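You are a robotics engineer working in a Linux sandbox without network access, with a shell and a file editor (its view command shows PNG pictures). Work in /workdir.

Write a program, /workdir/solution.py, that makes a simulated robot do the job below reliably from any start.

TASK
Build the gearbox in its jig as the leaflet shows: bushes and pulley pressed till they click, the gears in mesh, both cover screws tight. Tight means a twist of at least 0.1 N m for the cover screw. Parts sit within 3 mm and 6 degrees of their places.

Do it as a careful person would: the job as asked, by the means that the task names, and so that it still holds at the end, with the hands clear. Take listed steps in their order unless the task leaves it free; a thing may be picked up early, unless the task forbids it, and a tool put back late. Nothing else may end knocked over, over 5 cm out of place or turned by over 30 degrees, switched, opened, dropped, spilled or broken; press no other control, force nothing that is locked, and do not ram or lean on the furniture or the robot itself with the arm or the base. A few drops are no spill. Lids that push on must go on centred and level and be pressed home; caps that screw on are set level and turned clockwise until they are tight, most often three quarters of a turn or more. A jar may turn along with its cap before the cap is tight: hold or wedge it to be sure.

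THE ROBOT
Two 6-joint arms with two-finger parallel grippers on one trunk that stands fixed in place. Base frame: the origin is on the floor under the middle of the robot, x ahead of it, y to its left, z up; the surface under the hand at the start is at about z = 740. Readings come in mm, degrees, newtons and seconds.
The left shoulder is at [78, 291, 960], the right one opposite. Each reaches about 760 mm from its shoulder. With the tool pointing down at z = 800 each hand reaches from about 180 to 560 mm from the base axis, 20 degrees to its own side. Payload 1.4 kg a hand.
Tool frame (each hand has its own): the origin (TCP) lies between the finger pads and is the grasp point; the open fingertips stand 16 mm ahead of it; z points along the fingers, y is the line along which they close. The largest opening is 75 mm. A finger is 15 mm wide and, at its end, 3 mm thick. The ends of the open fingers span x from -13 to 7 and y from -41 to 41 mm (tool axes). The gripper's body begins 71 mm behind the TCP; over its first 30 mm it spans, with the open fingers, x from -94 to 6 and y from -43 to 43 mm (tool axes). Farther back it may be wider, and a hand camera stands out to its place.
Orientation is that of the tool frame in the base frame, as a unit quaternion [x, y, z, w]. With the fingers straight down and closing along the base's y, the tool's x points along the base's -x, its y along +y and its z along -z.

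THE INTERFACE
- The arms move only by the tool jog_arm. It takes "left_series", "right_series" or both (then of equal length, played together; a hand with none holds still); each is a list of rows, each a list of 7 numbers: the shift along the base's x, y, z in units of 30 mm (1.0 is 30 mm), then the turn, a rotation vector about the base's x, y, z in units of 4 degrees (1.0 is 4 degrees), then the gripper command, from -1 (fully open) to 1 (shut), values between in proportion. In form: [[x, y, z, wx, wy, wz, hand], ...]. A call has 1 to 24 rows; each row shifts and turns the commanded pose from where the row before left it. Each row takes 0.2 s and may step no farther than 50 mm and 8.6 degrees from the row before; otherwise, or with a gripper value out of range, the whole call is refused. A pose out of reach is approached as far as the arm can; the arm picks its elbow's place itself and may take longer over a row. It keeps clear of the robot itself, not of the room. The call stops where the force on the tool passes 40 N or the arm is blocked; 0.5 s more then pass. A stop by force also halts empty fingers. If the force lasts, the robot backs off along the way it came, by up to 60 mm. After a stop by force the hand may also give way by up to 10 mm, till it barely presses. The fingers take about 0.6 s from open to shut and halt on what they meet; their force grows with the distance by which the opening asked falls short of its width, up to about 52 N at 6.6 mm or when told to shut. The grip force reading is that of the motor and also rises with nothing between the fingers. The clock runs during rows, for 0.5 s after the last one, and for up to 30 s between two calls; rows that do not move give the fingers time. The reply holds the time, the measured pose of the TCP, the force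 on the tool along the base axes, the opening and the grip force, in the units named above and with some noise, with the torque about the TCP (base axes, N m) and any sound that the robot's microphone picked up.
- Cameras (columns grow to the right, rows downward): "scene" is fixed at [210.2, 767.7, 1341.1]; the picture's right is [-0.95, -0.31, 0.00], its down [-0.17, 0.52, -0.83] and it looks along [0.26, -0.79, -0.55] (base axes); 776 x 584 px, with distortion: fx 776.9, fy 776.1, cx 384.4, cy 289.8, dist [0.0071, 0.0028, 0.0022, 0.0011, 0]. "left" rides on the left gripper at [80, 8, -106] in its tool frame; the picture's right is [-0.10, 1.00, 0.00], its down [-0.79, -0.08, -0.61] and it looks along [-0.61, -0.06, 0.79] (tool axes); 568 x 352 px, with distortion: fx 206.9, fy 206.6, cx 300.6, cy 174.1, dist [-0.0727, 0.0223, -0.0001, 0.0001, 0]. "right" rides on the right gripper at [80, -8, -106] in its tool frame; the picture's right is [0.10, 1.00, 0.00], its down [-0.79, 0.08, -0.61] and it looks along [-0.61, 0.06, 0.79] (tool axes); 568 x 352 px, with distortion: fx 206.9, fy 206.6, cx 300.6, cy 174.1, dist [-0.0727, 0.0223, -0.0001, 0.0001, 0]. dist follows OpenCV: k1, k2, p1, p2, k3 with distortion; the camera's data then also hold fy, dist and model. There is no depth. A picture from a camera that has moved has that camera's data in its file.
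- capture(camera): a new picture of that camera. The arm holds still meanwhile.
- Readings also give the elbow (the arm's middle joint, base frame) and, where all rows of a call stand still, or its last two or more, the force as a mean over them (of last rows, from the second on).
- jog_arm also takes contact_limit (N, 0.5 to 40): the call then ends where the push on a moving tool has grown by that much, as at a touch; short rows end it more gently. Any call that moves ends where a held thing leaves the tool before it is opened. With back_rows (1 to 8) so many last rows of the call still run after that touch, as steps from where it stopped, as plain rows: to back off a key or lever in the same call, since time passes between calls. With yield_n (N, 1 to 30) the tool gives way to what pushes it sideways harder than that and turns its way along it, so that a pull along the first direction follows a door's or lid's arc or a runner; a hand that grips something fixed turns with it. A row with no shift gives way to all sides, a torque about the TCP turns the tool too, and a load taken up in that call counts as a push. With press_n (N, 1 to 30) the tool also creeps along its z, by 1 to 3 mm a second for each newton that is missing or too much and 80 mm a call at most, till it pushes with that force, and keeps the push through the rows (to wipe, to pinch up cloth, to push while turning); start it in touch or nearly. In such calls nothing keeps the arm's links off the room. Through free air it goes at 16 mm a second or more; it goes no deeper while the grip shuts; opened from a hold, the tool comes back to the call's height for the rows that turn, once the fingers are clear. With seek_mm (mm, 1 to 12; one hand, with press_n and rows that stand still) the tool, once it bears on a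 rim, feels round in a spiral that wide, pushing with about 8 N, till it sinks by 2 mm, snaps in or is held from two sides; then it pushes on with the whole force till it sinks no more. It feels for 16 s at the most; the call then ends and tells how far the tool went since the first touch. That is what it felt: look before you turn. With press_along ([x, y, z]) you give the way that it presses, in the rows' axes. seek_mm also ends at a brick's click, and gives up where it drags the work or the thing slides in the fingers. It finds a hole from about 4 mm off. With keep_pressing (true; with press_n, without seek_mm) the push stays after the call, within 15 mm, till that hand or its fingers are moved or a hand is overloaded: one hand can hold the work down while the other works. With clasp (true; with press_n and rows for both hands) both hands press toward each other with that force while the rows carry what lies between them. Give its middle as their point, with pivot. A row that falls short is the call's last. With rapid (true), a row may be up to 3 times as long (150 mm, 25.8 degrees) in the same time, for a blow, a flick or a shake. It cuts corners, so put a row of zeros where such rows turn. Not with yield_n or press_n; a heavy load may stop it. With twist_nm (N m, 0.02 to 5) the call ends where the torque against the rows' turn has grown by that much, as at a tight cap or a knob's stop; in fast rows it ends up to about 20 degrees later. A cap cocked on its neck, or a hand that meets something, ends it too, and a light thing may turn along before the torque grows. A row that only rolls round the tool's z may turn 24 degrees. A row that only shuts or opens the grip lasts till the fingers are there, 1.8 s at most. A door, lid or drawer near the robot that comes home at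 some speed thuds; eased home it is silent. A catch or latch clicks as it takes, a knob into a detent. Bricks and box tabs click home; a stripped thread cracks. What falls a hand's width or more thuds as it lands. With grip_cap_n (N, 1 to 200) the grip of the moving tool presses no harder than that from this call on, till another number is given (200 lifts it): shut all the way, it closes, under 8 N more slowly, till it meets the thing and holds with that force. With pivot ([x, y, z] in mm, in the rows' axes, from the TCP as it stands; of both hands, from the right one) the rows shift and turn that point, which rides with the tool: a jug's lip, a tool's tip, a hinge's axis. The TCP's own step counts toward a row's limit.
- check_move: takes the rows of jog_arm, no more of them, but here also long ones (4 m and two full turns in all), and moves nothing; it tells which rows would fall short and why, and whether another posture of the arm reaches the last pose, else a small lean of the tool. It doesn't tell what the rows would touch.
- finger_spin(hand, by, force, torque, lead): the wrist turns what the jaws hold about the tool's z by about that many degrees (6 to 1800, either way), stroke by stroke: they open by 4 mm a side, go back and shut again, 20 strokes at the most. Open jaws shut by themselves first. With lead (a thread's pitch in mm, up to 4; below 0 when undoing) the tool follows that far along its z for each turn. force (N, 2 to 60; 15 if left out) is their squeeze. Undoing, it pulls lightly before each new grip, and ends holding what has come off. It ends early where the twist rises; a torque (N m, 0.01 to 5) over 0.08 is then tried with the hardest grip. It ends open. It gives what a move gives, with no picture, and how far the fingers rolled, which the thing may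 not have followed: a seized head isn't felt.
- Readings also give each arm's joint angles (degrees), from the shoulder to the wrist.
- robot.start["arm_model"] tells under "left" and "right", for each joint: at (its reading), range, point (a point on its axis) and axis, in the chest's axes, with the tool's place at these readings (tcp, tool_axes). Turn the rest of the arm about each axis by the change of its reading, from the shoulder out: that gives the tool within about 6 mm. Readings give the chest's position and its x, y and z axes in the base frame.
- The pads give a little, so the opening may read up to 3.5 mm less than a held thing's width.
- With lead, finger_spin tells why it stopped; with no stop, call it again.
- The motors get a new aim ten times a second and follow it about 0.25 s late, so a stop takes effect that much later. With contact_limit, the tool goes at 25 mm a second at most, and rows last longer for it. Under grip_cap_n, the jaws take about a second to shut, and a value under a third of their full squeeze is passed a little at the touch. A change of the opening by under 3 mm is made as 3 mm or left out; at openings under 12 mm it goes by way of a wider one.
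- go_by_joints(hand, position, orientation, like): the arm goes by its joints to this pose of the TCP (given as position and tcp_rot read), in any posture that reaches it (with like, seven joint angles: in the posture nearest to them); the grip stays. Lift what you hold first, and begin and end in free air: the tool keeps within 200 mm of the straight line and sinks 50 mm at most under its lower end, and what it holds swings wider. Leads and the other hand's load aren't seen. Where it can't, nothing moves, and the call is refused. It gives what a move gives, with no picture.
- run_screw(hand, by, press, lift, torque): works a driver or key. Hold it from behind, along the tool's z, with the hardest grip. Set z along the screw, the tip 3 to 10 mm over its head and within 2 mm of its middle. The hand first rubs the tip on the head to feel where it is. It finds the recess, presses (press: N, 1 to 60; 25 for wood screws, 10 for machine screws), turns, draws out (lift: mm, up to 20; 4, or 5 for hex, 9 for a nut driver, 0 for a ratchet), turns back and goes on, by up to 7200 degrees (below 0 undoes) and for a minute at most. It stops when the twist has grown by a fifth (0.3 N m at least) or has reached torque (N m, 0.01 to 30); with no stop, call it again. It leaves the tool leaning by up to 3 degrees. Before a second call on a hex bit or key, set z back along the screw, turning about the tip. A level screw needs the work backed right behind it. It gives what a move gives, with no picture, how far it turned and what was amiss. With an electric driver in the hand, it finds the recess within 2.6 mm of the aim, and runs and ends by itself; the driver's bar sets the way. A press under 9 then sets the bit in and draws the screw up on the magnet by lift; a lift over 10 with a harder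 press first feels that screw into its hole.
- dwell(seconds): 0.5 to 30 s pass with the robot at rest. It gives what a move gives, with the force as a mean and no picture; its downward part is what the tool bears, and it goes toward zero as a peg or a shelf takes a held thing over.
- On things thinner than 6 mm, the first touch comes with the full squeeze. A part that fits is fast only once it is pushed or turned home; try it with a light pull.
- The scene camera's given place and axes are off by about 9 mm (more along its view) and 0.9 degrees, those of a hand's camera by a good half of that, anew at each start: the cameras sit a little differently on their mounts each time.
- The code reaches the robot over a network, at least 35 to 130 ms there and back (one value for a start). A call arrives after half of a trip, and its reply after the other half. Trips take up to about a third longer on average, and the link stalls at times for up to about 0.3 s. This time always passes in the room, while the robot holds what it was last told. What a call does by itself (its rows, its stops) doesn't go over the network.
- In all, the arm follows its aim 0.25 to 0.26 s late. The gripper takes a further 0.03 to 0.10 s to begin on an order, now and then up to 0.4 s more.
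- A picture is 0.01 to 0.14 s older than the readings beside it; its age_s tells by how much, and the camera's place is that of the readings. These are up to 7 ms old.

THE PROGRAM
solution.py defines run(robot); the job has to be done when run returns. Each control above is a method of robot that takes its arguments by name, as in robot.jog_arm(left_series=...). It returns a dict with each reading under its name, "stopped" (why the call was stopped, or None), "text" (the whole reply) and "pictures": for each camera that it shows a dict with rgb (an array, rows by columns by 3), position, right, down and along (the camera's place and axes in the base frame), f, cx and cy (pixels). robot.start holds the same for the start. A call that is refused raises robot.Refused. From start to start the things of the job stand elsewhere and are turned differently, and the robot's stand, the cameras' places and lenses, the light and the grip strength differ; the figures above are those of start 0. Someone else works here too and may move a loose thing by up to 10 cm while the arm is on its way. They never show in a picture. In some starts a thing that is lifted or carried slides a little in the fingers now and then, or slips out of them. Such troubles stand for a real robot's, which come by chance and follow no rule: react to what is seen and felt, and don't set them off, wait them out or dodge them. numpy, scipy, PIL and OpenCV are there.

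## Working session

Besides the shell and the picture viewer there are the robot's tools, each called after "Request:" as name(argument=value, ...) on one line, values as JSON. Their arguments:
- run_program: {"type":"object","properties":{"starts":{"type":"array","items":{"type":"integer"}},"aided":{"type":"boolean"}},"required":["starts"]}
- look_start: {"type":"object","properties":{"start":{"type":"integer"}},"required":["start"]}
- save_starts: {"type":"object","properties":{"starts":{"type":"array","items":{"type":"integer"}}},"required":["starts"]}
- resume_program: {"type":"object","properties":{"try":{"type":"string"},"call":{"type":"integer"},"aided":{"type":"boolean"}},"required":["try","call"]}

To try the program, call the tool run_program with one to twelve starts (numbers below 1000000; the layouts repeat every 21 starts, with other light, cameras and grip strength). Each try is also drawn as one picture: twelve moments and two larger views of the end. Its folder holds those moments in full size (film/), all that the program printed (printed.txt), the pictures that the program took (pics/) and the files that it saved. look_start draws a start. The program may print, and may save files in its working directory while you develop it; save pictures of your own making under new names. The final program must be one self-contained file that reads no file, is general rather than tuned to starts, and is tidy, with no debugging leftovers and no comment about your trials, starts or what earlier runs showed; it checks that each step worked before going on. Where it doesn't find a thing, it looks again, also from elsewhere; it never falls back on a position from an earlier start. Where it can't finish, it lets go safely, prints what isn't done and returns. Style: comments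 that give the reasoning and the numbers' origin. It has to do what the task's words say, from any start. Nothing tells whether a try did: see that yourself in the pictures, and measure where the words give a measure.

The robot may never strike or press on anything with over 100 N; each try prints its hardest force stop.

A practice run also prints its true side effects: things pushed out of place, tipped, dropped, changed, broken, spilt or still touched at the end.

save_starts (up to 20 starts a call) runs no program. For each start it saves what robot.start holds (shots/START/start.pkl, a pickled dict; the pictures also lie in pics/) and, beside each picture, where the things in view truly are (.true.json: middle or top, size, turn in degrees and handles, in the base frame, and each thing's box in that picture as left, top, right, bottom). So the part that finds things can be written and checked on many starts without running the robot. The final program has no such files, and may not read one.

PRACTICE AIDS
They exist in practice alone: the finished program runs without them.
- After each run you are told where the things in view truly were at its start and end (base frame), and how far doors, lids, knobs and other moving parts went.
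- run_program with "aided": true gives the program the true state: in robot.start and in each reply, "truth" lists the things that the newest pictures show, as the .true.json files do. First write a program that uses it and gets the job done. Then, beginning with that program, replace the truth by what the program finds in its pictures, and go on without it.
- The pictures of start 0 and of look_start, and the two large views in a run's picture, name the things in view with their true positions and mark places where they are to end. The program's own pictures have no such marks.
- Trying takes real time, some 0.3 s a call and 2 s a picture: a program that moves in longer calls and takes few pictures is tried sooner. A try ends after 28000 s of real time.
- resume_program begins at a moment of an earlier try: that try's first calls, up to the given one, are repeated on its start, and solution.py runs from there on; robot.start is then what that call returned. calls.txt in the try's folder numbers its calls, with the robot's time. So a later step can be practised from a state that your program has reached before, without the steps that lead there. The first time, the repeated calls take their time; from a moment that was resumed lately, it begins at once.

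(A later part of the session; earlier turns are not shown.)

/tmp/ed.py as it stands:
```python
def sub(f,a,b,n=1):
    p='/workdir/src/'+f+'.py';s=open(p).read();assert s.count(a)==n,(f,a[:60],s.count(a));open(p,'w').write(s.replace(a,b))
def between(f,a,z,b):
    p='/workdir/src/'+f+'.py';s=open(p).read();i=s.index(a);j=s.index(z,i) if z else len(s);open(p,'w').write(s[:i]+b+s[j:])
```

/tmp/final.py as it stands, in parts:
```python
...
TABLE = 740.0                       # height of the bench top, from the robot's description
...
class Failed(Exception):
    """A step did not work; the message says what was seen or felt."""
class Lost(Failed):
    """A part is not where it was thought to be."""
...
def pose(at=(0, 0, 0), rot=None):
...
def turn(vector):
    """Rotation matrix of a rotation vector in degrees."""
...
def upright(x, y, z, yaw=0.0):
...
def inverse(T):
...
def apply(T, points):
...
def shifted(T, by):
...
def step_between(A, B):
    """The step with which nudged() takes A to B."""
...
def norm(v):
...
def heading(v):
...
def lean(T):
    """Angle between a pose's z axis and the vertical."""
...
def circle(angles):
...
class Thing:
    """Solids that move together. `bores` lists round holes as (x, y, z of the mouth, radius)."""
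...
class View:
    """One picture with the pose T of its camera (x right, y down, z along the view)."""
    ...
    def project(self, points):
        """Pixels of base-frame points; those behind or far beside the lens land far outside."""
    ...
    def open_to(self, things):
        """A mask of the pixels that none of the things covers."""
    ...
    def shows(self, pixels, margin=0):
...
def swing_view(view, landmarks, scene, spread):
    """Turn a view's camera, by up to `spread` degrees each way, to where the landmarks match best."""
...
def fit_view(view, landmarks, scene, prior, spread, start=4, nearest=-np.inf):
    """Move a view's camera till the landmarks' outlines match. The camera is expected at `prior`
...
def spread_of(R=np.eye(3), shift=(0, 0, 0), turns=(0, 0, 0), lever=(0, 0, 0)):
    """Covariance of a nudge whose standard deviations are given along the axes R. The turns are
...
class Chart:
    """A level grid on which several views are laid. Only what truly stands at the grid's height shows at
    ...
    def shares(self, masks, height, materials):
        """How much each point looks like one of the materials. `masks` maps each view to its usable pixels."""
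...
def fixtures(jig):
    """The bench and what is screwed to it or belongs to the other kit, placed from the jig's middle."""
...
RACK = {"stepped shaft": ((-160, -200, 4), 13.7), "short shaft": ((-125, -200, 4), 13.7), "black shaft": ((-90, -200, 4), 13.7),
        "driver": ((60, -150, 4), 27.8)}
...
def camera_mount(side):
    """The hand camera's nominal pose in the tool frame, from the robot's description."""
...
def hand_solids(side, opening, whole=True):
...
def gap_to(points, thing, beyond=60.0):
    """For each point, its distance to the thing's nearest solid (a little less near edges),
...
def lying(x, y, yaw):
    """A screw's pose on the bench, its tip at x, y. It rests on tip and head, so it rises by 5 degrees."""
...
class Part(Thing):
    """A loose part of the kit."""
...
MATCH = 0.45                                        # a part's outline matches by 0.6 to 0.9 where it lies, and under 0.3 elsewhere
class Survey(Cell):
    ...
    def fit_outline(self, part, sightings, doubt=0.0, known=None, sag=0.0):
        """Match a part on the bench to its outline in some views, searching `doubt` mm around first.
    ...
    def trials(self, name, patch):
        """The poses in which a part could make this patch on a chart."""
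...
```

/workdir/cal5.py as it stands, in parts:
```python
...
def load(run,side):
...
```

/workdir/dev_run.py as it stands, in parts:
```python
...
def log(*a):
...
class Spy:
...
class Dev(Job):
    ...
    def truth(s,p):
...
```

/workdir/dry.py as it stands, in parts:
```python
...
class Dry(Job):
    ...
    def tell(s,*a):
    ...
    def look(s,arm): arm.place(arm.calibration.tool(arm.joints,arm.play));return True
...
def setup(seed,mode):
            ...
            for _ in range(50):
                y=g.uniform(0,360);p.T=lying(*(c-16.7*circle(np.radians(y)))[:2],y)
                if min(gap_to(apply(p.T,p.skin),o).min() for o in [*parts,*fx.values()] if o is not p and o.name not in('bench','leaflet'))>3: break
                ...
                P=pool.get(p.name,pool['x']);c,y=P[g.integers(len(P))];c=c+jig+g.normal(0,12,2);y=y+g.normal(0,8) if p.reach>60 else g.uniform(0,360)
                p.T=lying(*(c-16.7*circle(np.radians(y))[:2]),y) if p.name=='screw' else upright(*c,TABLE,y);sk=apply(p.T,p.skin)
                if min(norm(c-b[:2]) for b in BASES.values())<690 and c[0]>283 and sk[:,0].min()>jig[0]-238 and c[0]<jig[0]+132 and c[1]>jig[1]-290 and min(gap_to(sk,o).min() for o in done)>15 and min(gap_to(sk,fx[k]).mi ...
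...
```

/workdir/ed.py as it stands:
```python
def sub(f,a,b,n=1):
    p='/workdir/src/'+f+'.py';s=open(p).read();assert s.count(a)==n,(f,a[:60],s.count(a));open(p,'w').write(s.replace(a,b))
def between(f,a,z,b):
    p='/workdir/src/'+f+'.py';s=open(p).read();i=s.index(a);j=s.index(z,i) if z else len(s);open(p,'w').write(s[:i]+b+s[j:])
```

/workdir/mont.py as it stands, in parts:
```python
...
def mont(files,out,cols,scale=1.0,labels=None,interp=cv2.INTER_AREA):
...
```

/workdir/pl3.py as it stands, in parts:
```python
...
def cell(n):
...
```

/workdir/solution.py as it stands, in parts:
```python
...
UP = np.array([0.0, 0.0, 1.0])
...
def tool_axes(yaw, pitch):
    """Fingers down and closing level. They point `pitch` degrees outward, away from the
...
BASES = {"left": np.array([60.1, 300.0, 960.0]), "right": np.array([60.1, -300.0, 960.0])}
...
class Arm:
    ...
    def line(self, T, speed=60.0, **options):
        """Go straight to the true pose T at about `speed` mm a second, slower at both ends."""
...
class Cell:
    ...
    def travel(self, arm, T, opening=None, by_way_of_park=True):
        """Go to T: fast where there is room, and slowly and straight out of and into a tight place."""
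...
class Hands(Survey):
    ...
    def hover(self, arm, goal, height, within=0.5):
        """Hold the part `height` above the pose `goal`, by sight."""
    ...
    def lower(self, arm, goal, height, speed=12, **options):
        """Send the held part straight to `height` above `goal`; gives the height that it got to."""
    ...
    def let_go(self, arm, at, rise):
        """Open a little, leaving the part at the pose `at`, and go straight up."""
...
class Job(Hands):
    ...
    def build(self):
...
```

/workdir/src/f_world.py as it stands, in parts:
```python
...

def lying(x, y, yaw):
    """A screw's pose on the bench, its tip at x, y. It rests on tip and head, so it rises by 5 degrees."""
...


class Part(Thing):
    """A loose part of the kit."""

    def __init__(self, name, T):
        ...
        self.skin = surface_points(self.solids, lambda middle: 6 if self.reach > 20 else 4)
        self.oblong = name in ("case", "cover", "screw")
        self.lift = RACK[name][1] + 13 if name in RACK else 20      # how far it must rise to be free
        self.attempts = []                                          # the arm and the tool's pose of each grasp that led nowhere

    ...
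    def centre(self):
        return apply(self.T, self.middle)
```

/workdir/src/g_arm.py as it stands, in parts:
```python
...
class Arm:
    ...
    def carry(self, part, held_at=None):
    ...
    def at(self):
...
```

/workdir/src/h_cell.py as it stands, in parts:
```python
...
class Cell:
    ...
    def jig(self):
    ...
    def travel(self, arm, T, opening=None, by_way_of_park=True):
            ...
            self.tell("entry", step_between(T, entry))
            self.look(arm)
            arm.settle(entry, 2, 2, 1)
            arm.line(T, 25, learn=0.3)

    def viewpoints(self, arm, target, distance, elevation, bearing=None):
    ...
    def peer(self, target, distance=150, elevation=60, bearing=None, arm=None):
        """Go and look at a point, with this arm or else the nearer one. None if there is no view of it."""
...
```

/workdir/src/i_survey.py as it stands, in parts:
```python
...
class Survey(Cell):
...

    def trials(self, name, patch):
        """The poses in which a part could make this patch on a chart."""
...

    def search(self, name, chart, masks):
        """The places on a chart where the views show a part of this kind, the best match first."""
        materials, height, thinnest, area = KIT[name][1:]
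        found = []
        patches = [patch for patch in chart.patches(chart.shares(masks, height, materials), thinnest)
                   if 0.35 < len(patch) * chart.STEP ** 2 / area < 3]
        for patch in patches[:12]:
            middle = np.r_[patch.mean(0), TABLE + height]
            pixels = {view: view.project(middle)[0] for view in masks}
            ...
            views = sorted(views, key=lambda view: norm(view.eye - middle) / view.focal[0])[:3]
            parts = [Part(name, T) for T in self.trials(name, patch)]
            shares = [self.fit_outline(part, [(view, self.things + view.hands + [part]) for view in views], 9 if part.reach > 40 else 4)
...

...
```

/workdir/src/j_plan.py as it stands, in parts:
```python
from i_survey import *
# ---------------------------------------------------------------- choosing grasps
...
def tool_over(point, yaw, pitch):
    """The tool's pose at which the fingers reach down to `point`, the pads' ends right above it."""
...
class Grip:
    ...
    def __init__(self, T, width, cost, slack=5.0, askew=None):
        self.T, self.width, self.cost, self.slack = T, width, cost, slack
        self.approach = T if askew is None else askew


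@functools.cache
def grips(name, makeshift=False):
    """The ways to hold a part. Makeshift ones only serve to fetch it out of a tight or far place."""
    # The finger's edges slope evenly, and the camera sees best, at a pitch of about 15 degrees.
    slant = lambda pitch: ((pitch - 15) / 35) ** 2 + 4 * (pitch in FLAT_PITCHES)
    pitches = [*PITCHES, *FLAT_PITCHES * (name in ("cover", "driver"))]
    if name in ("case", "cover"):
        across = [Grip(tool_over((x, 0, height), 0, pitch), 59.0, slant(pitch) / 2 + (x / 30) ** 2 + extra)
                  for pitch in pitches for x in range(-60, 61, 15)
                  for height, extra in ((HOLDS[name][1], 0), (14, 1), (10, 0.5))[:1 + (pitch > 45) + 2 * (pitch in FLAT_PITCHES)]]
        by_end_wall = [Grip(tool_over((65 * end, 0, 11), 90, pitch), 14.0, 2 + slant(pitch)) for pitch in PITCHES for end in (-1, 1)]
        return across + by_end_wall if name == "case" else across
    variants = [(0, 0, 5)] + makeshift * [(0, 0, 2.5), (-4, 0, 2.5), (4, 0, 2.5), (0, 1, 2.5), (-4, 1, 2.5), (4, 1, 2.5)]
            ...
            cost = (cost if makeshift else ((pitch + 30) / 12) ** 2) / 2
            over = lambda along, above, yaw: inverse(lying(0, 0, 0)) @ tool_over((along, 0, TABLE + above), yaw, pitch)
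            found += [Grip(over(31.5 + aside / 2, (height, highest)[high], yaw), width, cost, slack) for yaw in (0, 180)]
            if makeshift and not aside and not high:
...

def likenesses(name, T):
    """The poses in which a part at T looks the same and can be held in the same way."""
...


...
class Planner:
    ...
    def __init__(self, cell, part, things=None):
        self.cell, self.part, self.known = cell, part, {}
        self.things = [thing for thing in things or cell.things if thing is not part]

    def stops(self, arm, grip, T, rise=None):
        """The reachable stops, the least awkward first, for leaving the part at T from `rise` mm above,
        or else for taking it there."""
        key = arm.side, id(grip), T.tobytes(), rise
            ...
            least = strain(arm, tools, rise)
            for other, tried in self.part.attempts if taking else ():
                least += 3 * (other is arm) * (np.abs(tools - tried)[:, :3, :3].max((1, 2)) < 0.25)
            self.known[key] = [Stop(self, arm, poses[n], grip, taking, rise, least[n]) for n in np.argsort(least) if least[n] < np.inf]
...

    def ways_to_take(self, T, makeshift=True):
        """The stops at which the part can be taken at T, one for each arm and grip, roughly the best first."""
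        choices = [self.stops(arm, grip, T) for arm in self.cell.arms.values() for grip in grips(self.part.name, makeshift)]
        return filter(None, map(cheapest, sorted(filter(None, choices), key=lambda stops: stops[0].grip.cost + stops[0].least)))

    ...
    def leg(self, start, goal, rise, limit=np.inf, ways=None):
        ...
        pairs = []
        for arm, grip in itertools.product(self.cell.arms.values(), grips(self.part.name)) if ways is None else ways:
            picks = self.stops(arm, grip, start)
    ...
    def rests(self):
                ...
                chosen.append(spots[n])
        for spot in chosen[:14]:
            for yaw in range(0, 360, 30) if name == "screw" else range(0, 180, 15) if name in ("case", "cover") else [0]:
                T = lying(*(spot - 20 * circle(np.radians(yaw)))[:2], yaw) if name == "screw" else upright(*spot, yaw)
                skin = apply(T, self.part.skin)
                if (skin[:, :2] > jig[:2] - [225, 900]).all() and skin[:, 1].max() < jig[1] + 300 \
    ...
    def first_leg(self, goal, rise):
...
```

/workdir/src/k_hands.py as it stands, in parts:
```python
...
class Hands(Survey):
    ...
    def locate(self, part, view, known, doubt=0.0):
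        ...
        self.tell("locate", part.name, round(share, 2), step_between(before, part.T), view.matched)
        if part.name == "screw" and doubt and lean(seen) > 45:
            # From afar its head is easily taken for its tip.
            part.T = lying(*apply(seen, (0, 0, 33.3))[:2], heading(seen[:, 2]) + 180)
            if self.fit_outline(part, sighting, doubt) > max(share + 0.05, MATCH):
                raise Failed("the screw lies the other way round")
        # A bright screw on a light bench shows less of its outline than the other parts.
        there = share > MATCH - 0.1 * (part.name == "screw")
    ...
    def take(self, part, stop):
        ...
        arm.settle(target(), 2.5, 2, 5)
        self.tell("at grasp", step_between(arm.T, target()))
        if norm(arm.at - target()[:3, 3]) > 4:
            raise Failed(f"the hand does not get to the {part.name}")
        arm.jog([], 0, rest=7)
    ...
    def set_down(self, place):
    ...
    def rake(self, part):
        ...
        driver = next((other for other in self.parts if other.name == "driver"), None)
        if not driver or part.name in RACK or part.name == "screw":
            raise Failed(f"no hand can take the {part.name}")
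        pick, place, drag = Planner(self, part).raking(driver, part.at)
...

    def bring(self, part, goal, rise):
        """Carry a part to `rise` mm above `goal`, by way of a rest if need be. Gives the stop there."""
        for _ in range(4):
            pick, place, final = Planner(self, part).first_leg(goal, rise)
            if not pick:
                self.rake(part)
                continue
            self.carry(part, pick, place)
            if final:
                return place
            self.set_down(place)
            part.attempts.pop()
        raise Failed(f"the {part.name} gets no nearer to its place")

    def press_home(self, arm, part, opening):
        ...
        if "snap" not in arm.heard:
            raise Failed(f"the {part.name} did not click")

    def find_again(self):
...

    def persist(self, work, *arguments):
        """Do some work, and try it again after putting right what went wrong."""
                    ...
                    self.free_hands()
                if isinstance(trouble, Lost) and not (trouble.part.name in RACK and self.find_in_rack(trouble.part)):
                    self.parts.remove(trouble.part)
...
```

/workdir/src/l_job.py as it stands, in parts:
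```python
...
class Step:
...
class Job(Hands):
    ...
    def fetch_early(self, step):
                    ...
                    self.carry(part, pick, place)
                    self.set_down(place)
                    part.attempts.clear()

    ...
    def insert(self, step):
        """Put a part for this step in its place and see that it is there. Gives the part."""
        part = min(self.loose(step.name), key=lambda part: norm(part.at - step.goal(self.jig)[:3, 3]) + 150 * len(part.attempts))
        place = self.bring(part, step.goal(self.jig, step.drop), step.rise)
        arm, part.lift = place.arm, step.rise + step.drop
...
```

View /workdir/v/a.png

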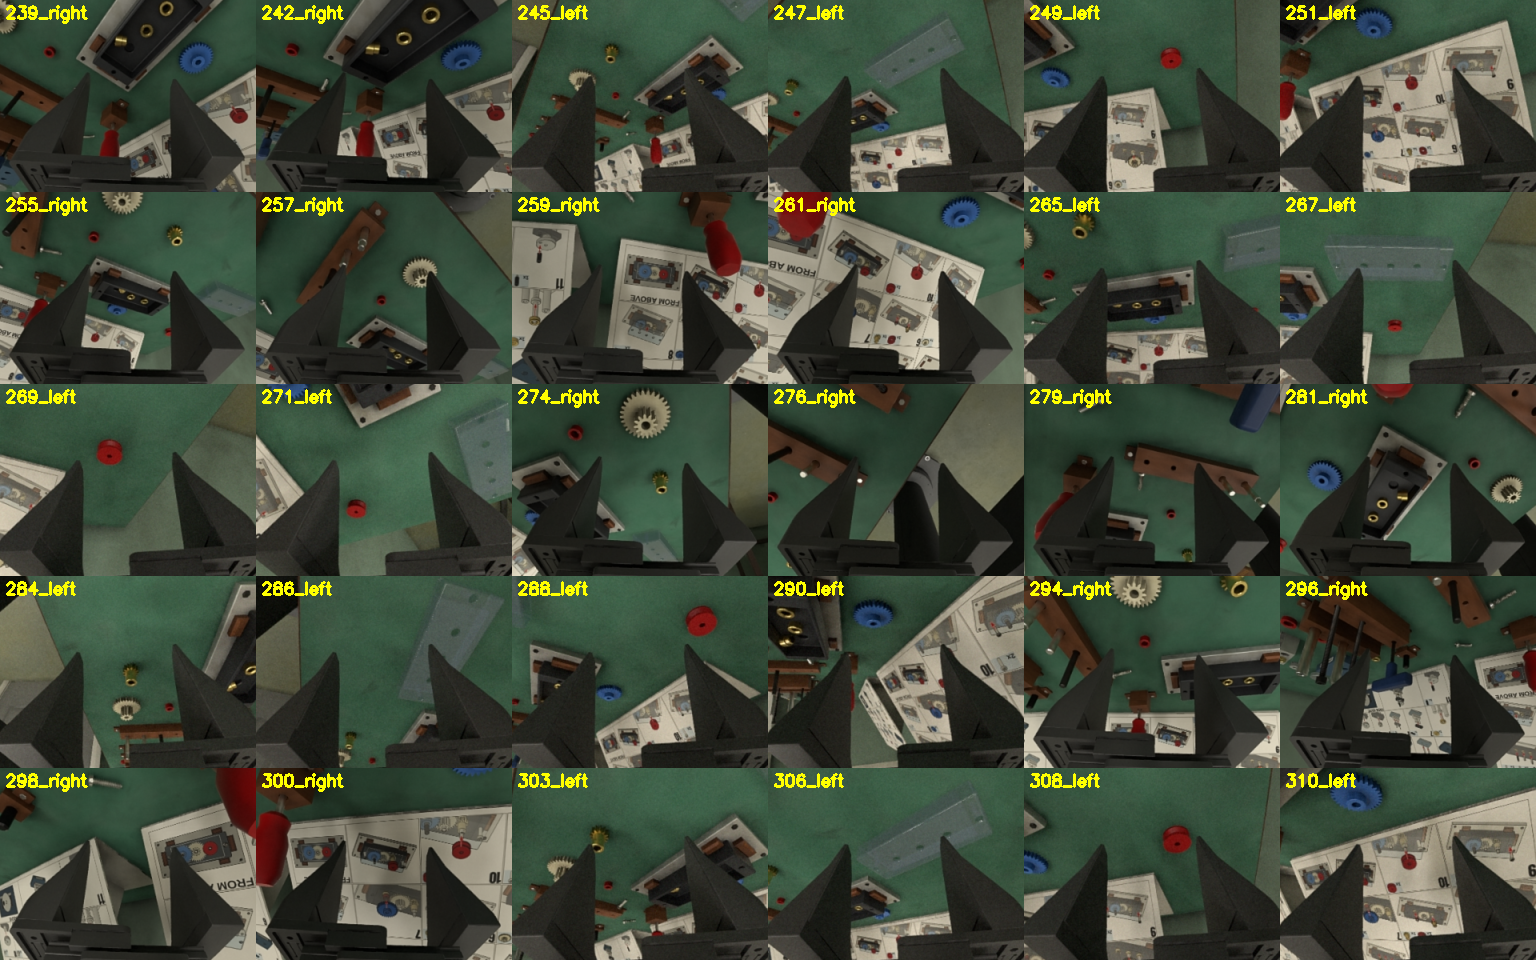

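```bash
cd /workdir && python3 - <<'EOF'
import glob,cv2,json,numpy as np
from mont import mont
for s in (101,):
    F=sorted(glob.glob(f'runs/036_start{s}/pics/*.png'),key=lambda f:int(f.split('/')[-1].split('_')[0]))
    sel=F[53:62]+F[62:64]
    ims=[(255*(cv2.imread(f)[70:230,210:400]/255.)**.65).astype(np.uint8) for f in sel]
    for f in sel:
        d=json.load(open(f[:-4]+'.json'));print(f.split('/')[-1],np.round(d['position']),np.round(d['along'],2))
    mont(ims,'v/a.png',4,2,[f.split('/')[-1][:-4] for f in sel],cv2.INTER_CUBIC)
EOF
```

```text
184_right.png [ 371. -199.  798.] [-0.   -0.99 -0.12]
188_right.png [ 359. -123.  809.] [ 0.96  0.24 -0.16]
190_right.png [ 356. -125.  796.] [ 0.96  0.23 -0.18]
203_right.png [ 371. -123.  845.] [ 0.87  0.22 -0.43]
213_right.png [ 374. -122.  845.] [ 0.88  0.22 -0.43]
224_right.png [ 373. -122.  843.] [ 0.88  0.22 -0.43]
232_right.png [ 374. -122.  851.] [ 0.88  0.22 -0.43]
234_right.png [ 377. -121.  860.] [ 0.84  0.21 -0.5 ]
235_right.png [ 377. -121.  860.] [ 0.84  0.21 -0.5 ]
239_right.png [446. -29. 961.] [ 0.34 -0.48 -0.81]
242_right.png [420.  10. 889.] [ 0.5  -0.68 -0.53]
```

View /workdir/v/a.png

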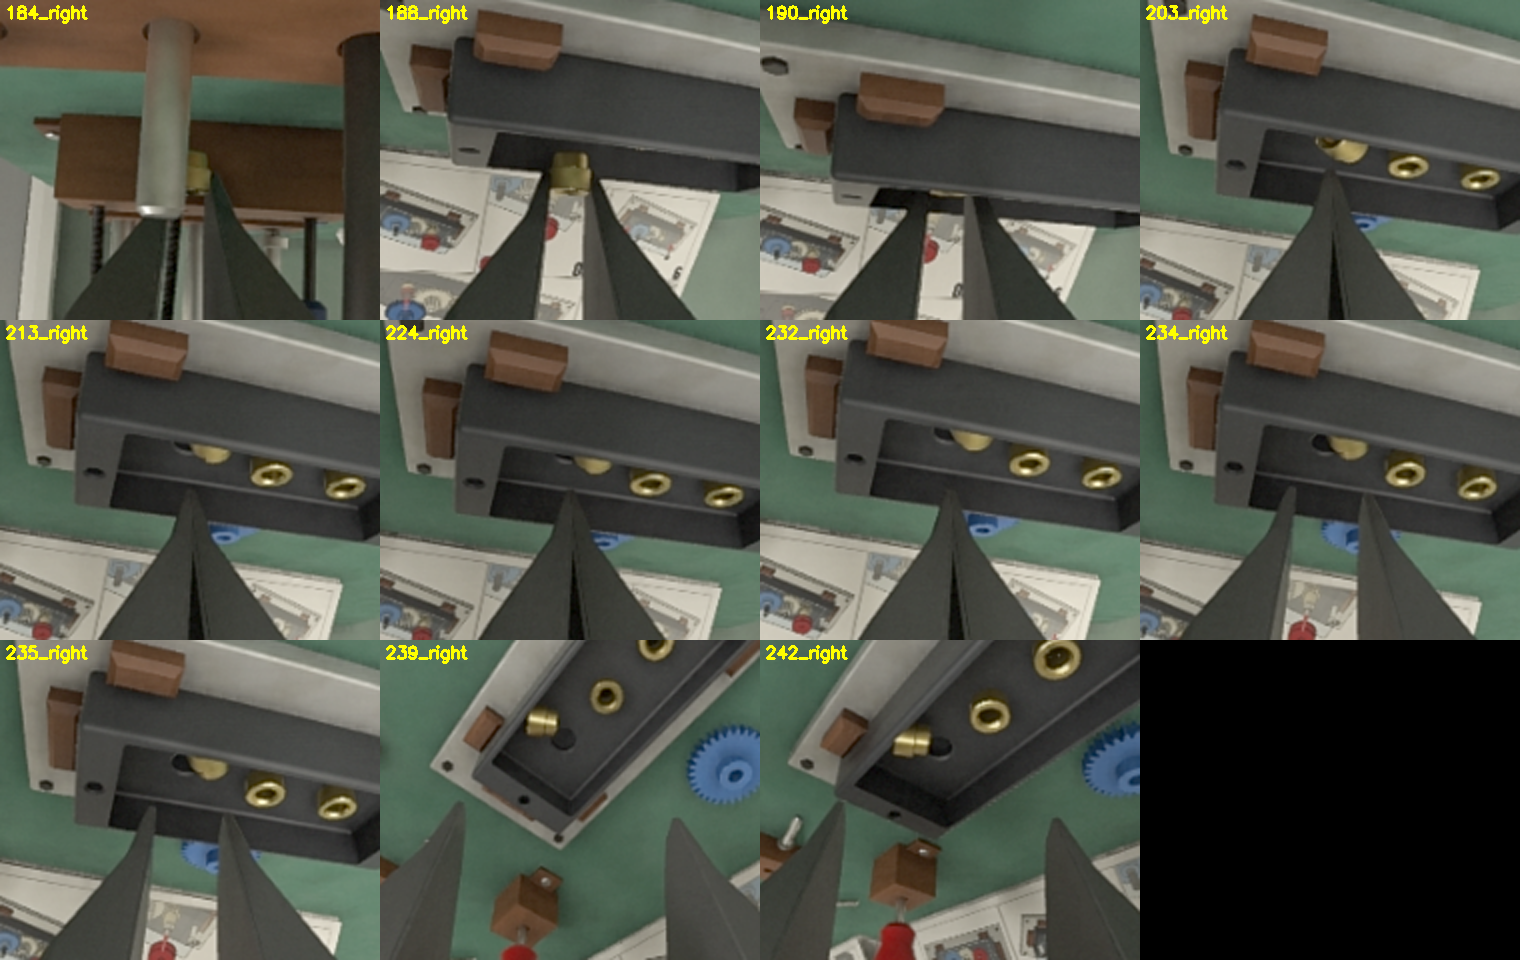

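```bash
cd /workdir && cp -r src src_bak_ctx14 && cat > e3.py <<'EOF'
from ed import *
# ---- world
between('f_world','def lying(x, y, yaw):','class Part(Thing):','''def lying(name, x, y, yaw, along=0.0, floor=TABLE):
    """The pose of a screw or a bush on its side, passing over x, y at `along` mm from its foot.
    A bush lies level on its flange; a screw rests on tip and head, so it rises by 5 degrees."""
    height, slope = (2.2, 85) if name == "screw" else (7.05, 90)
    return pose((x, y, floor + height) - along * circle(np.radians(yaw)), turn((0, 0, yaw)) @ turn((0, slope, 0)))


''')
sub('f_world','''        self.oblong = name in ("case", "cover", "screw")
''','')
sub('f_world','''        return apply(self.T, self.middle)
''','''        return apply(self.T, self.middle)

    @property
    def fallen(self):
        return self.name == "bush" and lean(self.T) > 45

    @property
    def oblong(self):
        return self.name in ("case", "cover", "screw") or self.fallen
''')
# ---- survey
between('i_survey','    def trials(self, name, patch):','        materials, height, thinnest, area','''    def trials(self, name, patch, floor):
        """The poses in which a part could make this patch on a chart."""
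        middle = patch.mean(0)
        yaw = heading(np.linalg.eigh(np.cov(patch.T))[1][:, 1])
        if name == "screw":
            return [lying(name, *middle, way, 19) for way in (yaw, yaw + 180)]
        poses = [upright(*middle, floor, yaw)]
        if floor > TABLE:
            poses.append(upright(*middle, floor - 5))       # in one of the case's holes, but not yet pressed
        if name == "bush" and (self.missing or floor > TABLE):
            poses += [lying(name, *middle, way, 7.5, floor) for way in range(0, 360, 30)]
        return poses

    def search(self, name, chart, masks, floor=TABLE):
        """The places on a chart where the views show a part of this kind, the best match first."""
''')
sub('i_survey','chart.shares(masks, height, materials), thinnest)','chart.shares(masks, floor - TABLE + height, materials), thinnest)')
sub('i_survey','middle = np.r_[patch.mean(0), TABLE + height]','middle = np.r_[patch.mean(0), floor + height]')
sub('i_survey','self.trials(name, patch)]','self.trials(name, patch, floor)]')
# ---- grips
sub('j_plan','''        self.T, self.width, self.cost, self.slack = T, width, cost, slack
''','''        self.T, self.width, self.cost, self.slack = T, width, cost, slack
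        self.pitch = np.degrees(np.arctan2(T[0, 2], -T[2, 2]))
''')
sub('j_plan','''            over = lambda along, above, yaw: inverse(lying(0, 0, 0)) @ tool_over((along, 0, TABLE + above), yaw, pitch)
''','''            over = lambda along, above, yaw: inverse(lying(name, 0, 0, 0, along)) @ tool_over((0, 0, TABLE + above), yaw, pitch)
''')
sub('j_plan','''def likenesses(name, T):''','''@functools.cache
def fallen_grips(makeshift):
    """The ways to hold a bush that lies on its side. To stand it up the hand swings through a quarter turn, and only from
    a pitch of -40 to one of 50 does it clear the bench. The makeshift ones fetch it to where there is room for that."""
    if not makeshift:
        return [Grip(tool_over((-4, 0, 3), 0, pitch), 14.1, 1.0) for pitch in (48, 50, 52)]
    return [Grip(inverse(lying("bush", 0, 0, 0, 7 if yaw % 180 else 9.7)) @ upright(0, 0, TABLE, yaw) @ tool_over((aside, 0, 3), 0, pitch),
                 14.1, ((pitch - 15) / 35) ** 2 + abs(aside) / 2 + (5 - slack) / 2, slack)
            for yaw, pitch, aside, slack in itertools.product((0, 90, 180, 270), range(-20, 41, 10), (0, -4, 4), (5, 2.5))]


def likenesses(name, T):''')
sub('j_plan','''        self.things = [thing for thing in things or cell.things if thing is not part]
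''','''        self.things = [thing for thing in things or cell.things if thing is not part]

    def grips(self, makeshift=False):
        return fallen_grips(makeshift) if self.part.fallen else grips(self.part.name, makeshift)
''')
sub('j_plan','for grip in grips(self.part.name, makeshift)]','for grip in self.grips(makeshift)]')
sub('j_plan','itertools.product(self.cell.arms.values(), grips(self.part.name))','itertools.product(self.cell.arms.values(), self.grips())')
sub('j_plan','''            for other, tried in self.part.attempts if taking else ():
''','''            if self.part.name == "bush" and not taking and T[2, 3] > TABLE + 10:
                # A flatter hand can't see into the case and lets the bush tip over; a steeper one presses it poorly.
                least += 1.1 * max(grip.pitch - 40, 0) + 0.5 * max(25 - grip.pitch, 0)
            for other, tried in self.part.attempts if taking else ():
''')
sub('j_plan','''        for spot in chosen[:14]:
            for yaw in range(0, 360, 30) if name == "screw" else range(0, 180, 15) if name in ("case", "cover") else [0]:
                T = lying(*(spot - 20 * circle(np.radians(yaw)))[:2], yaw) if name == "screw" else upright(*spot, yaw)
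''','''        lies = name == "screw" or self.part.fallen
        for spot in chosen[:14]:
            for yaw in range(0, 360, 30) if lies else range(0, 180, 15) if self.part.oblong else [0]:
                T = lying(name, *spot[:2], yaw, 0.6 * self.part.high[2]) if lies else upright(*spot, yaw)
''')
# ---- hands
sub('k_hands','''        if part.name == "screw" and doubt and lean(seen) > 45:
            # From afar its head is easily taken for its tip.
            part.T = lying(*apply(seen, (0, 0, 33.3))[:2], heading(seen[:, 2]) + 180)
            if self.fit_outline(part, sighting, doubt) > max(share + 0.05, MATCH):
                raise Failed("the screw lies the other way round")
''','''        if doubt and lean(seen) > 45:
            # From afar the head of a lying part is easily taken for its foot.
            part.T = upright(*part.centre, 180) @ shifted(seen, -part.centre)
            if self.fit_outline(part, sighting, doubt) > max(share + 0.05, MATCH):
                raise Failed(f"the {part.name} lies the other way round")
''')
sub('k_hands','''        self.tell("at grasp", step_between(arm.T, target()))
        if norm(arm.at - target()[:3, 3]) > 4:
''','''        self.look(arm)
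        self.tell("at grasp", step_between(arm.T, target()))
        if norm(arm.at - target()[:3, 3]) > 3.5:
''')
sub('k_hands','''part.name in RACK or part.name == "screw":
            raise Failed(f"no hand''','''part.name in RACK or part.name == "screw" or part.fallen:
            raise Failed(f"no hand''')
between('k_hands','    def bring(self, part, goal, rise):','            self.set_down(place)\n            part.attempts.pop()','''    def bring(self, part, goal, rise):
        """Carry a part to `rise` mm above `goal`, by way of a rest if need be. Gives the stop there."""
        for _ in range(5):
            # A bush that has fallen over is first stood up on the bench.
            aim = next(Planner(self, Part(part.name, goal)).rests(), goal) if part.fallen else goal
            pick, place, final = Planner(self, part).first_leg(aim, rise)
            if not pick:
                self.rake(part)
                continue
            self.carry(part, pick, place)
            if final and aim is goal:
                return place
''')
sub('k_hands','''            raise Failed(f"the {part.name} did not click")
''','''            # A bush that has missed its hole may now be anywhere in the case.
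            raise Lost(part, "did not click") if part.name == "bush" else Failed(f"the {part.name} did not click")
''')
sub('k_hands','''    def persist(self, work, *arguments):''','''    def find_in_case(self, part):
        """A bush that is lost over the case sits in its hole, or else stands or lies on the floor beside it."""
        inside, floor = np.array([26, 58]), self.jig[2] + 18
        if part.at[2] < TABLE + 10 or (np.abs(part.at - self.jig)[:2] > inside + 20).any():
            return False
        target, others = np.r_[part.at[:2], floor], [other for other in self.parts if other is not part and other.name != "case"]
        self.parts.remove(part)
        try:
            views = [view for view in (self.peer(target, 130, 85, bearing) for bearing in (0, 70, -70)) if view]
            masks = {view: view.open_to(others + view.hands) for view in views}
            found = views and self.search(part.name, Chart(self.jig[:2] - inside, self.jig[:2] + inside), masks, floor)
        finally:
            self.parts.append(part)
        if found:
            part.T = found[0].T
            self.tell("found in case", part.at - self.jig, lean(part.T), self.truth(part))
        return bool(found)

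    def find_near(self, part):
        """Look for a lost part where it may have come to rest above the bench."""
        return self.find_in_rack(part) if part.name in RACK else part.name == "bush" and self.find_in_case(part)

    def persist(self, work, *arguments):''')
sub('k_hands','''not (trouble.part.name in RACK and self.find_in_rack(trouble.part)):''','''not self.find_near(trouble.part):''')
# ---- job
sub('l_job','''        part = min(self.loose(step.name), key=lambda part: norm(part.at - step.goal(self.jig)[:3, 3]) + 150 * len(part.attempts))
''','''        # Of like parts, one that is in the case already goes first, and one that has given trouble goes last.
        part = min(self.loose(step.name), key=lambda part: (part.at[2] < TABLE + 10) * (
            norm(part.at - step.goal(self.jig)[:3, 3]) + 150 * len(part.attempts)))
''')
EOF
python3 e3.py && sed -i 's/p.T=lying(\*(c-16.7\*circle(np.radians(y)))\[:2\],y)/p.T=lying("screw",*c[:2],y,16.7)/; s/p.T=lying(\*(c-16.7\*circle(np.radians(y))\[:2\]),y)/p.T=lying("screw",*c[:2],y,16.7)/' dry.py && grep -n 'lying(' dry.py devlib.py src/*.py | cut -c1-170; cat ex19.py; cat build.py
```

```text
dry.py:56:                y=g.uniform(0,360);p.T=lying("screw",*c[:2],y,16.7)
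dry.py:68:                p.T=lying("screw",*c[:2],y,16.7) if p.name=='screw' else upright(*c,TABLE,y);sk=apply(p.T,p.skin)
devlib.py:12:            th.T=lying(*(c-16.7*circle(np.radians(t['yaw']+180)))[:2],t['yaw']+180)
src/f_world.py:131:def lying(name, x, y, yaw, along=0.0, floor=TABLE):
src/i_survey.py:88:            return [lying(name, *middle, way, 19) for way in (yaw, yaw + 180)]
src/i_survey.py:93:            poses += [lying(name, *middle, way, 7.5, floor) for way in range(0, 360, 30)]
src/j_plan.py:54:            over = lambda along, above, yaw: inverse(lying(name, 0, 0, 0, along)) @ tool_over((0, 0, TABLE + above), yaw, pitch)
src/j_plan.py:72:    return [Grip(inverse(lying("bush", 0, 0, 0, 7 if yaw % 180 else 9.7)) @ upright(0, 0, TABLE, yaw) @ tool_over((aside, 0, 3), 0, pitch),
src/j_plan.py:208:                T = lying(name, *spot[:2], yaw, 0.6 * self.part.high[2]) if lies else upright(*spot, yaw)
import sys; sys.path.insert(0,'/workdir')
import dev_run
from dev_run import *
class Done(Exception): pass
class Ex(Dev):
    def do(s,step):
        if step.name not in('case','bush'): raise Done
        return super().do(step)
    def let_go(s,arm,at,rise):
        if arm.held.name=='bush':
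            s.look(arm); log('before let go',s.robot.n,s.truth(arm.held),arm.opening)
        p=arm.held
        super().let_go(arm,at,rise)
        if p.name=='bush':
            s.look(arm); log('after let go',s.robot.n,s.truth(p),arm.opening)
def run(robot):
    sp=Spy(robot);sp.cap=800
    j=Ex(sp)
    try: j.build()
    except Done: pass
    except Exception: log(traceback.format_exc());print('EXC')
    log('END calls',j.robot.n,'pics',j.robot.pics,'t',j.robot.t)
"""python3 build.py dev|final -> solution.py"""
import sys,glob,re,ast
mode=sys.argv[1]
out=[]
for f in sorted(glob.glob('/workdir/src/[0a-l]_*.py')):
    t=''.join(l for l in open(f) if not re.match(r'from [a-l]_\w+ import \*',l))
    out.append(t.strip('\n'))
text=out[0]+'\n'+'\n\n\n'.join(out[1:])+'\n'
if mode=='final':
    text=text.replace('    def tell(self, *words):\n        pass\n\n','')
    text=re.sub(r'^( *)self\.tell\("(?:LOST)".*\n',lambda m:m.group(1)+'print(f"Trying again: {trouble}.")\n',text,flags=re.M)
    text=re.sub(r'^ *self\.tell\(.*\n','',text,flags=re.M)
    text=re.sub(r'^( *)\w+ = (.*)  # dev\n',r'\1\2\n',text,flags=re.M)
    assert 'tell(' not in text and 'truth' not in text and 'describe' not in text
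else:
    d=open('/workdir/dev_run.py').read()
    d=d.replace("; sys.path.insert(0,'/workdir/src')",'').replace('from l_job import *\n','')
    text+='\n\n'+d
tree=ast.parse(text)
# unused local names and unused top-level names / methods
for fn in ast.walk(tree):
    if isinstance(fn,ast.FunctionDef) and mode=='final':
        st={n.id for n in ast.walk(fn) if isinstance(n,ast.Name) and isinstance(n.ctx,ast.Store)}
        ld={n.id for n in ast.walk(fn) if isinstance(n,ast.Name) and isinstance(n.ctx,ast.Load)}
        un=(st|{a.arg for a in fn.args.args})-ld-{'_','self'}
        if un: print('unused in',fn.name,un)
        if len(re.findall(r'\b'+fn.name+r'\b',text))<2 and not fn.name.startswith('__') : print('never used',fn.name)
if mode=='final':
    for n in tree.body:
        if isinstance(n,ast.Assign):
            for t in ast.walk(n.targets[0]):
                if isinstance(t,ast.Name) and len(re.findall(r'\b'+t.id+r'\b',text))<2: print('never used',t.id)
open(sys.argv[2] if len(sys.argv)>2 else '/workdir/solution.py','w').write(text)
print(mode,len(text.split('\n')),'lines')
```

```bash
cd /workdir && sed -i "s/th.T=lying(\*(c-16.7\*circle(np.radians(t\['yaw'\]+180)))\[:2\],t\['yaw'\]+180)/th.T=lying('screw',*c[:2],t['yaw']+180,16.7)/" devlib.py && cat > t10.py <<'EOF'
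from dry import *
import io,contextlib
for seed in range(int(sys.argv[1]),int(sys.argv[2])):
    g=np.random.default_rng(seed+1000);j=setup(seed,'real');k=g.integers(3)
    case=j.loose('case')[0];case.T=LEAFLET[0].goal(j.jig);j.built[LEAFLET[0]]=case
    for st in LEAFLET[1:1+k]:
        b=j.loose('bush')[0];b.T=st.goal(j.jig);j.built[st]=b
    step=LEAFLET[1+k];b=j.loose('bush')[0];home=b.T
    for p in j.loose('bush')[1:]: j.parts.remove(p)
    while 1:
        b.T=lying('bush',*(j.jig[:2]+[0,step.y]+g.normal(0,11,2)),g.uniform(0,360),7,TABLE+18) if seed%3 else lying('bush',*home[:2,3],g.uniform(0,360),7)
        sk=apply(b.T,b.skin);sk=sk[sk[:,2]>b.at[2]-4]
        if min(gap_to(sk,o).min() for o in j.parts if o is not b)>0: break
    t=time.process_time();where=(b.centre-j.jig).round(),round(heading(b.T[:3,2]))
    try: j.insert(step);r='OK'
    except Failed as e: r=str(e)
    print(seed,*where,r,'|'.join(j.out),'short',j.robot.short,'cpu %.0f'%(time.process_time()-t),flush=True)
EOF
(OMP_NUM_THREADS=1 timeout 280 python3 t10.py 0 12 > d0.txt 2>&1 & OMP_NUM_THREADS=1 timeout 280 python3 t10.py 12 24 > d1.txt 2>&1; wait); cat d0.txt d1.txt | cut -c1-200
```

```text
0 [-202. -108.    7.] -143 OK |bus l10|bus l-40~|bus l25 short 0 cpu 2
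1 [ -1. -44.  25.] -51 OK |bus l40!1.2~|bus l-38|bus r40 short 0 cpu 2
2 [-13.  13.  25.] 67 OK |bus l30!1.8~|bus l-38~|bus l40~ short 0 cpu 2
3 [  -7. -131.    7.] 92 OK |bus l40|bus l-38~|bus l25 short 0 cpu 2
4 [ -1. -29.  25.] 137 OK |bus l20|bus l-42~|bus l25 short 0 cpu 5
5 [-2. -6. 25.] -130 OK |bus l20|bus l-40~|bus r25 short 0 cpu 5
6 [-197.    2.    7.] -144 OK |bus l0|bus l-40~|bus l25 short 0 cpu 2
7 [-14.  33.  25.] 71 no hand can take the bush  short 0 cpu 0
8 [-3.  3. 25.] 134 OK |bus r20|bus r-40~|bus r25 short 0 cpu 6
9 [-126. -259.    7.] 118 OK |bus r-10!2.6^~|bus r-40|bus r30 short 1 cpu 3
10 [  6. -34.  25.] -7 OK |bus r40|bus l-38|bus r30 short 0 cpu 3
11 [ 5. 12. 25.] 30 OK |bus r40|bus l-40|bus l30 short 0 cpu 4
12 [-189.  -66.    7.] -79 OK |bus l10|bus l-38~|bus r30 short 0 cpu 2
13 [-11.  26.  25.] 161 OK |bus r20!2.9~|bus l-40|bus r25 short 0 cpu 2
14 [-8.  3. 25.] -3 OK |bus r20|bus l-40|bus r25 short 0 cpu 6
15 [-116.  -33.    7.] -141 OK |bus l10|bus l-40~|bus l25 short 0 cpu 2
16 [10. 12. 25.] -151 OK |bus r40|bus l-40|bus r40 short 0 cpu 3
17 [  8. -22.  25.] -140 OK |bus r30|bus l-40|bus r25 short 0 cpu 6
18 [-141. -150.    7.] 164 OK |bus r20|bus l-40|bus r40 short 0 cpu 3
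19 [  4. -13.  25.] -62 OK |bus r30|bus l-40~|bus l25 short 0 cpu 6
20 [ -4. -45.  25.] -105 no hand can take the bush  short 0 cpu 0
21 [-202. -108.    7.] 29 OK |bus l20|bus l-42~|bus l25 short 0 cpu 2
22 [-10. -16.  25.] -127 no hand can take the bush  short 0 cpu 0
23 [ 5. 36. 25.] -91 OK |bus l40|bus l-40~|bus l35 short 0 cpu 3
```

```bash
cd /workdir && cat > t11.py <<'EOF'
"""in-case search on the pictures of 036_start100/101"""
from sh import *
import json,time
np.set_printoptions(suppress=True,precision=2,linewidth=200)
class S(Survey):
    def __init__(s): s.missing=[];s.keep_off=[]
    def tell(s,*a): print(*a)
for st,jig,nb in ((101,(490,-60),2),(100,(590,-60),1)):
    s=S();s.fixtures=fixtures(jig);J=s.jig
    s.parts=[Part('case',LEAFLET[0].goal(J))]+[Part('bush',x.goal(J)) for x in LEAFLET[1:1+nb]]
    lm=[s.fixtures[n] for n in('jig','rack','holder')]+s.parts[:1];views=[]
    F=sorted(glob.glob(f'runs/036_start{st}/pics/*.png'),key=lambda f:int(f.split('/')[-1].split('_')[0]))
    for f in F[60 if st==101 else 75:]:
        d=json.load(open(f[:-4]+'.json'));side=f[:-4].split('_')[-1]
        if side=='scene' or 'position' not in d: continue
        d['rgb']=np.array(Image.open(f).convert('RGB'));e=np.array(d['position'])-J-(0,-20,18)
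        if e[2]/norm(e)<.85 or norm(e)>240: continue
        v=View(d,side);v.hands=[Thing('hand',hand_solids(side,75,False),v.T@inverse(camera_mount(side)))]
        if not v.shows(v.project(J+(0,-20,18)),20).all(): continue
        def sc():
            v.hands[0].T=v.T@inverse(camera_mount(side));return s.things+v.hands
        swing_view(v,lm,sc(),9);m,e_=fit_view(v,lm,sc,v.T.copy(),spread_of(shift=(15,15,15),turns=(3,3,3)),20)[2:]
        print(f,m,e_,e.round())
        if m>.6*e_ and all(norm(v.eye-u.eye)>20 for u in views): views.append(v)
        if len(views)==3: break
    t=time.time();inside=np.array([26,58])
    for V in [views]+[[v] for v in views]:
        found=s.search('bush',Chart(J[:2]-inside,J[:2]+inside),{v:v.open_to(s.parts[1:]+v.hands) for v in V},TABLE+18)
        print('->',[(p.centre,round(lean(p.T)),round(heading(p.T[:3,2]))) for p in found],round(time.time()-t))
EOF
OMP_NUM_THREADS=1 timeout 280 python3 t11.py
```

```text
runs/036_start101/pics/239_right.png 597 645 [-44.  51. 203.]
runs/036_start101/pics/323_right.png 372 514 [-83. -56. 199.]
runs/036_start101/pics/404_right.png 380 512 [-84. -55. 200.]
runs/036_start101/pics/485_right.png 389 519 [-84. -56. 198.]
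runs/036_start101/pics/565_right.png 393 521 [-83. -56. 199.]
candidate bush [474.17 -88.53 765.  ] 1.41 2 [0.35 0.35 0.41 0.63 0.63 0.36 0.31 0.34 0.4  0.45 0.43 0.38 0.41 0.29]
-> [(array([471.96, -88.15, 765.05]), 90, 45)] 1
candidate bush [473.33 -89.23 765.  ] 1.42 1 [0.33 0.45 0.35 0.27 0.42 0.32 0.4  0.32 0.39 0.66 0.56 0.27 0.59 0.38]
-> [(array([472.33, -88.  , 765.05]), 90, -149)] 2
candidate bush [475.61 -87.73 765.  ] 1.34 1 [0.46 0.63 0.65 0.44 0.56 0.56 0.41 0.26 0.44 0.44 0.5  0.29 0.32 0.39]
-> [(array([472.85, -89.35, 765.05]), 90, 10)] 2
runs/036_start100/pics/286_right.png 433 547 [-14.  52. 166.]
runs/036_start100/pics/307_right.png 421 489 [ -4.  42. 168.]
runs/036_start100/pics/317_right.png 436 527 [-10.  47. 154.]
runs/036_start100/pics/325_right.png 406 509 [-11.  51. 159.]
runs/036_start100/pics/334_right.png 402 556 [ -6.  48. 175.]
runs/036_start100/pics/351_right.png 616 680 [-58.  72. 211.]
runs/036_start100/pics/372_right.png 482 567 [ -5. -74. 189.]
candidate bush [583.97 -65.12 765.  ] 1.11 2 [0.4  0.48 0.26 0.29 0.26 0.23 0.25 0.33 0.33 0.25 0.31 0.3  0.21 0.28]
-> [(array([584.35, -66.03, 760.  ]), 0, 158)] 1
candidate bush [583.97 -65.22 765.  ] 1.22 1 [0.65 0.84 0.56 0.51 0.43 0.4  0.39 0.43 0.54 0.35 0.5  0.43 0.34 0.38]
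-> [(array([584.35, -66.03, 760.  ]), 0, 157)] 1
candidate bush [572.7 -75.9 765. ] 1.49 1 [0.35 0.38 0.54 0.38 0.27 0.26 0.36 0.42 0.7  0.54 0.37 0.47 0.37 0.42]
-> [(array([571.92, -74.88, 765.05]), 90, -167)] 2
-> [] 2
```

```bash
cd /workdir && cat > e4.py <<'EOF'
from ed import *
between('j_plan','''    return [Grip(inverse(lying("bush", 0, 0, 0, 7 if''','def likenesses','''    over = lambda yaw, skew, aside, pitch: (inverse(lying("bush", 0, 0, 0, 7 if yaw % 180 else 9.7))
                                            @ upright(0, 0, TABLE, yaw + skew) @ tool_over((aside, 0, 3), 0, pitch))
    choices = itertools.product((0, 90, 180, 270), (0, -25, 25), (0, -4, 4), range(-20, 41, 10), (5, 2.5))
    return [Grip(over(yaw, 0, aside, pitch), 14.1, ((pitch - 15) / 35) ** 2 + abs(aside) / 2 + abs(skew) / 12 + (5 - slack) / 2,
                 slack + abs(skew) / 16, over(yaw, skew, aside, pitch)) for yaw, skew, aside, pitch, slack in choices]


''')
EOF
python3 e4.py && for s in 7 20 22; do OMP_NUM_THREADS=1 python3 t10.py $s $((s+1)) | cut -c1-200; done
cat > ex20.py <<'EOF'
"""practice only: lay bushes down on purpose and see whether the program recovers"""
import sys; sys.path.insert(0,'/workdir')
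from dev_run import *
class Done(Exception): pass
class Ex(Dev):
    spoilt=set()
    def do(s,step):
        if step.name not in('case','bush'): raise Done
        return super().do(step)
    def slide_home(s,step,place):
        if step.name!='bush' or step in s.spoilt: return super().slide_home(step,place)
        n=len(s.spoilt);s.spoilt.add(step);arm=place.arm;part=arm.held;g=np.random.default_rng(int(os.getcwd().split('start')[-1])*3+n)
        if n==1:
            log('SPOIL stand');at=shifted(place.part_T,[6*g.choice([-1,1]),g.uniform(-5,5),6]);s.hover(arm,at,4);s.lower(arm,at,-1);s.let_go(arm,at,25)
        else:
            spot=place.part_T[:3,3]+[g.uniform(-4,4),12*(-1 if n==0 else 0),6] if n==0 else next(Planner(s,part).rests())[:3,3]
            log('SPOIL lay',spot)
            yaw=heading(spot-BASES[arm.side])+g.uniform(-30,30);R=tool_axes(yaw,place.grip.pitch-52)
            T=pose(spot+9*UP-R@apply(arm.held_at,part.middle),R)
            s.travel(arm,shifted(T,30*UP));s.look(arm);arm.line(shifted(T,3*UP),15);s.let_go(arm,part.T,30)
        s.look(arm);log('spoilt',s.truth(part));part.T=place.part_T if n<2 else pose(spot)
        s.trouble=Lost(part,'was spoilt');raise Spoilt
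    def insert(s,step):
        try: return super().insert(step)
        except Spoilt: raise s.trouble
class Spoilt(Exception): pass
def run(robot):
    sp=Spy(robot);sp.cap=900
    j=Ex(sp)
    try: j.build()
    except Done: pass
    except Exception: log(traceback.format_exc());print('EXC')
    log('END calls',j.robot.n,'pics',j.robot.pics,'t',j.robot.t)
EOF
printf "import sys; sys.path.insert(0,'/workdir')\nfrom ex20 import run\n" > solution.py
```

```text
7 [-14.  33.  25.] 71 no hand can take the bush  short 0 cpu 0
20 [ -4. -45.  25.] -105 no hand can take the bush  short 0 cpu 0
22 [-10. -16.  25.] -127 no hand can take the bush  short 0 cpu 0
```

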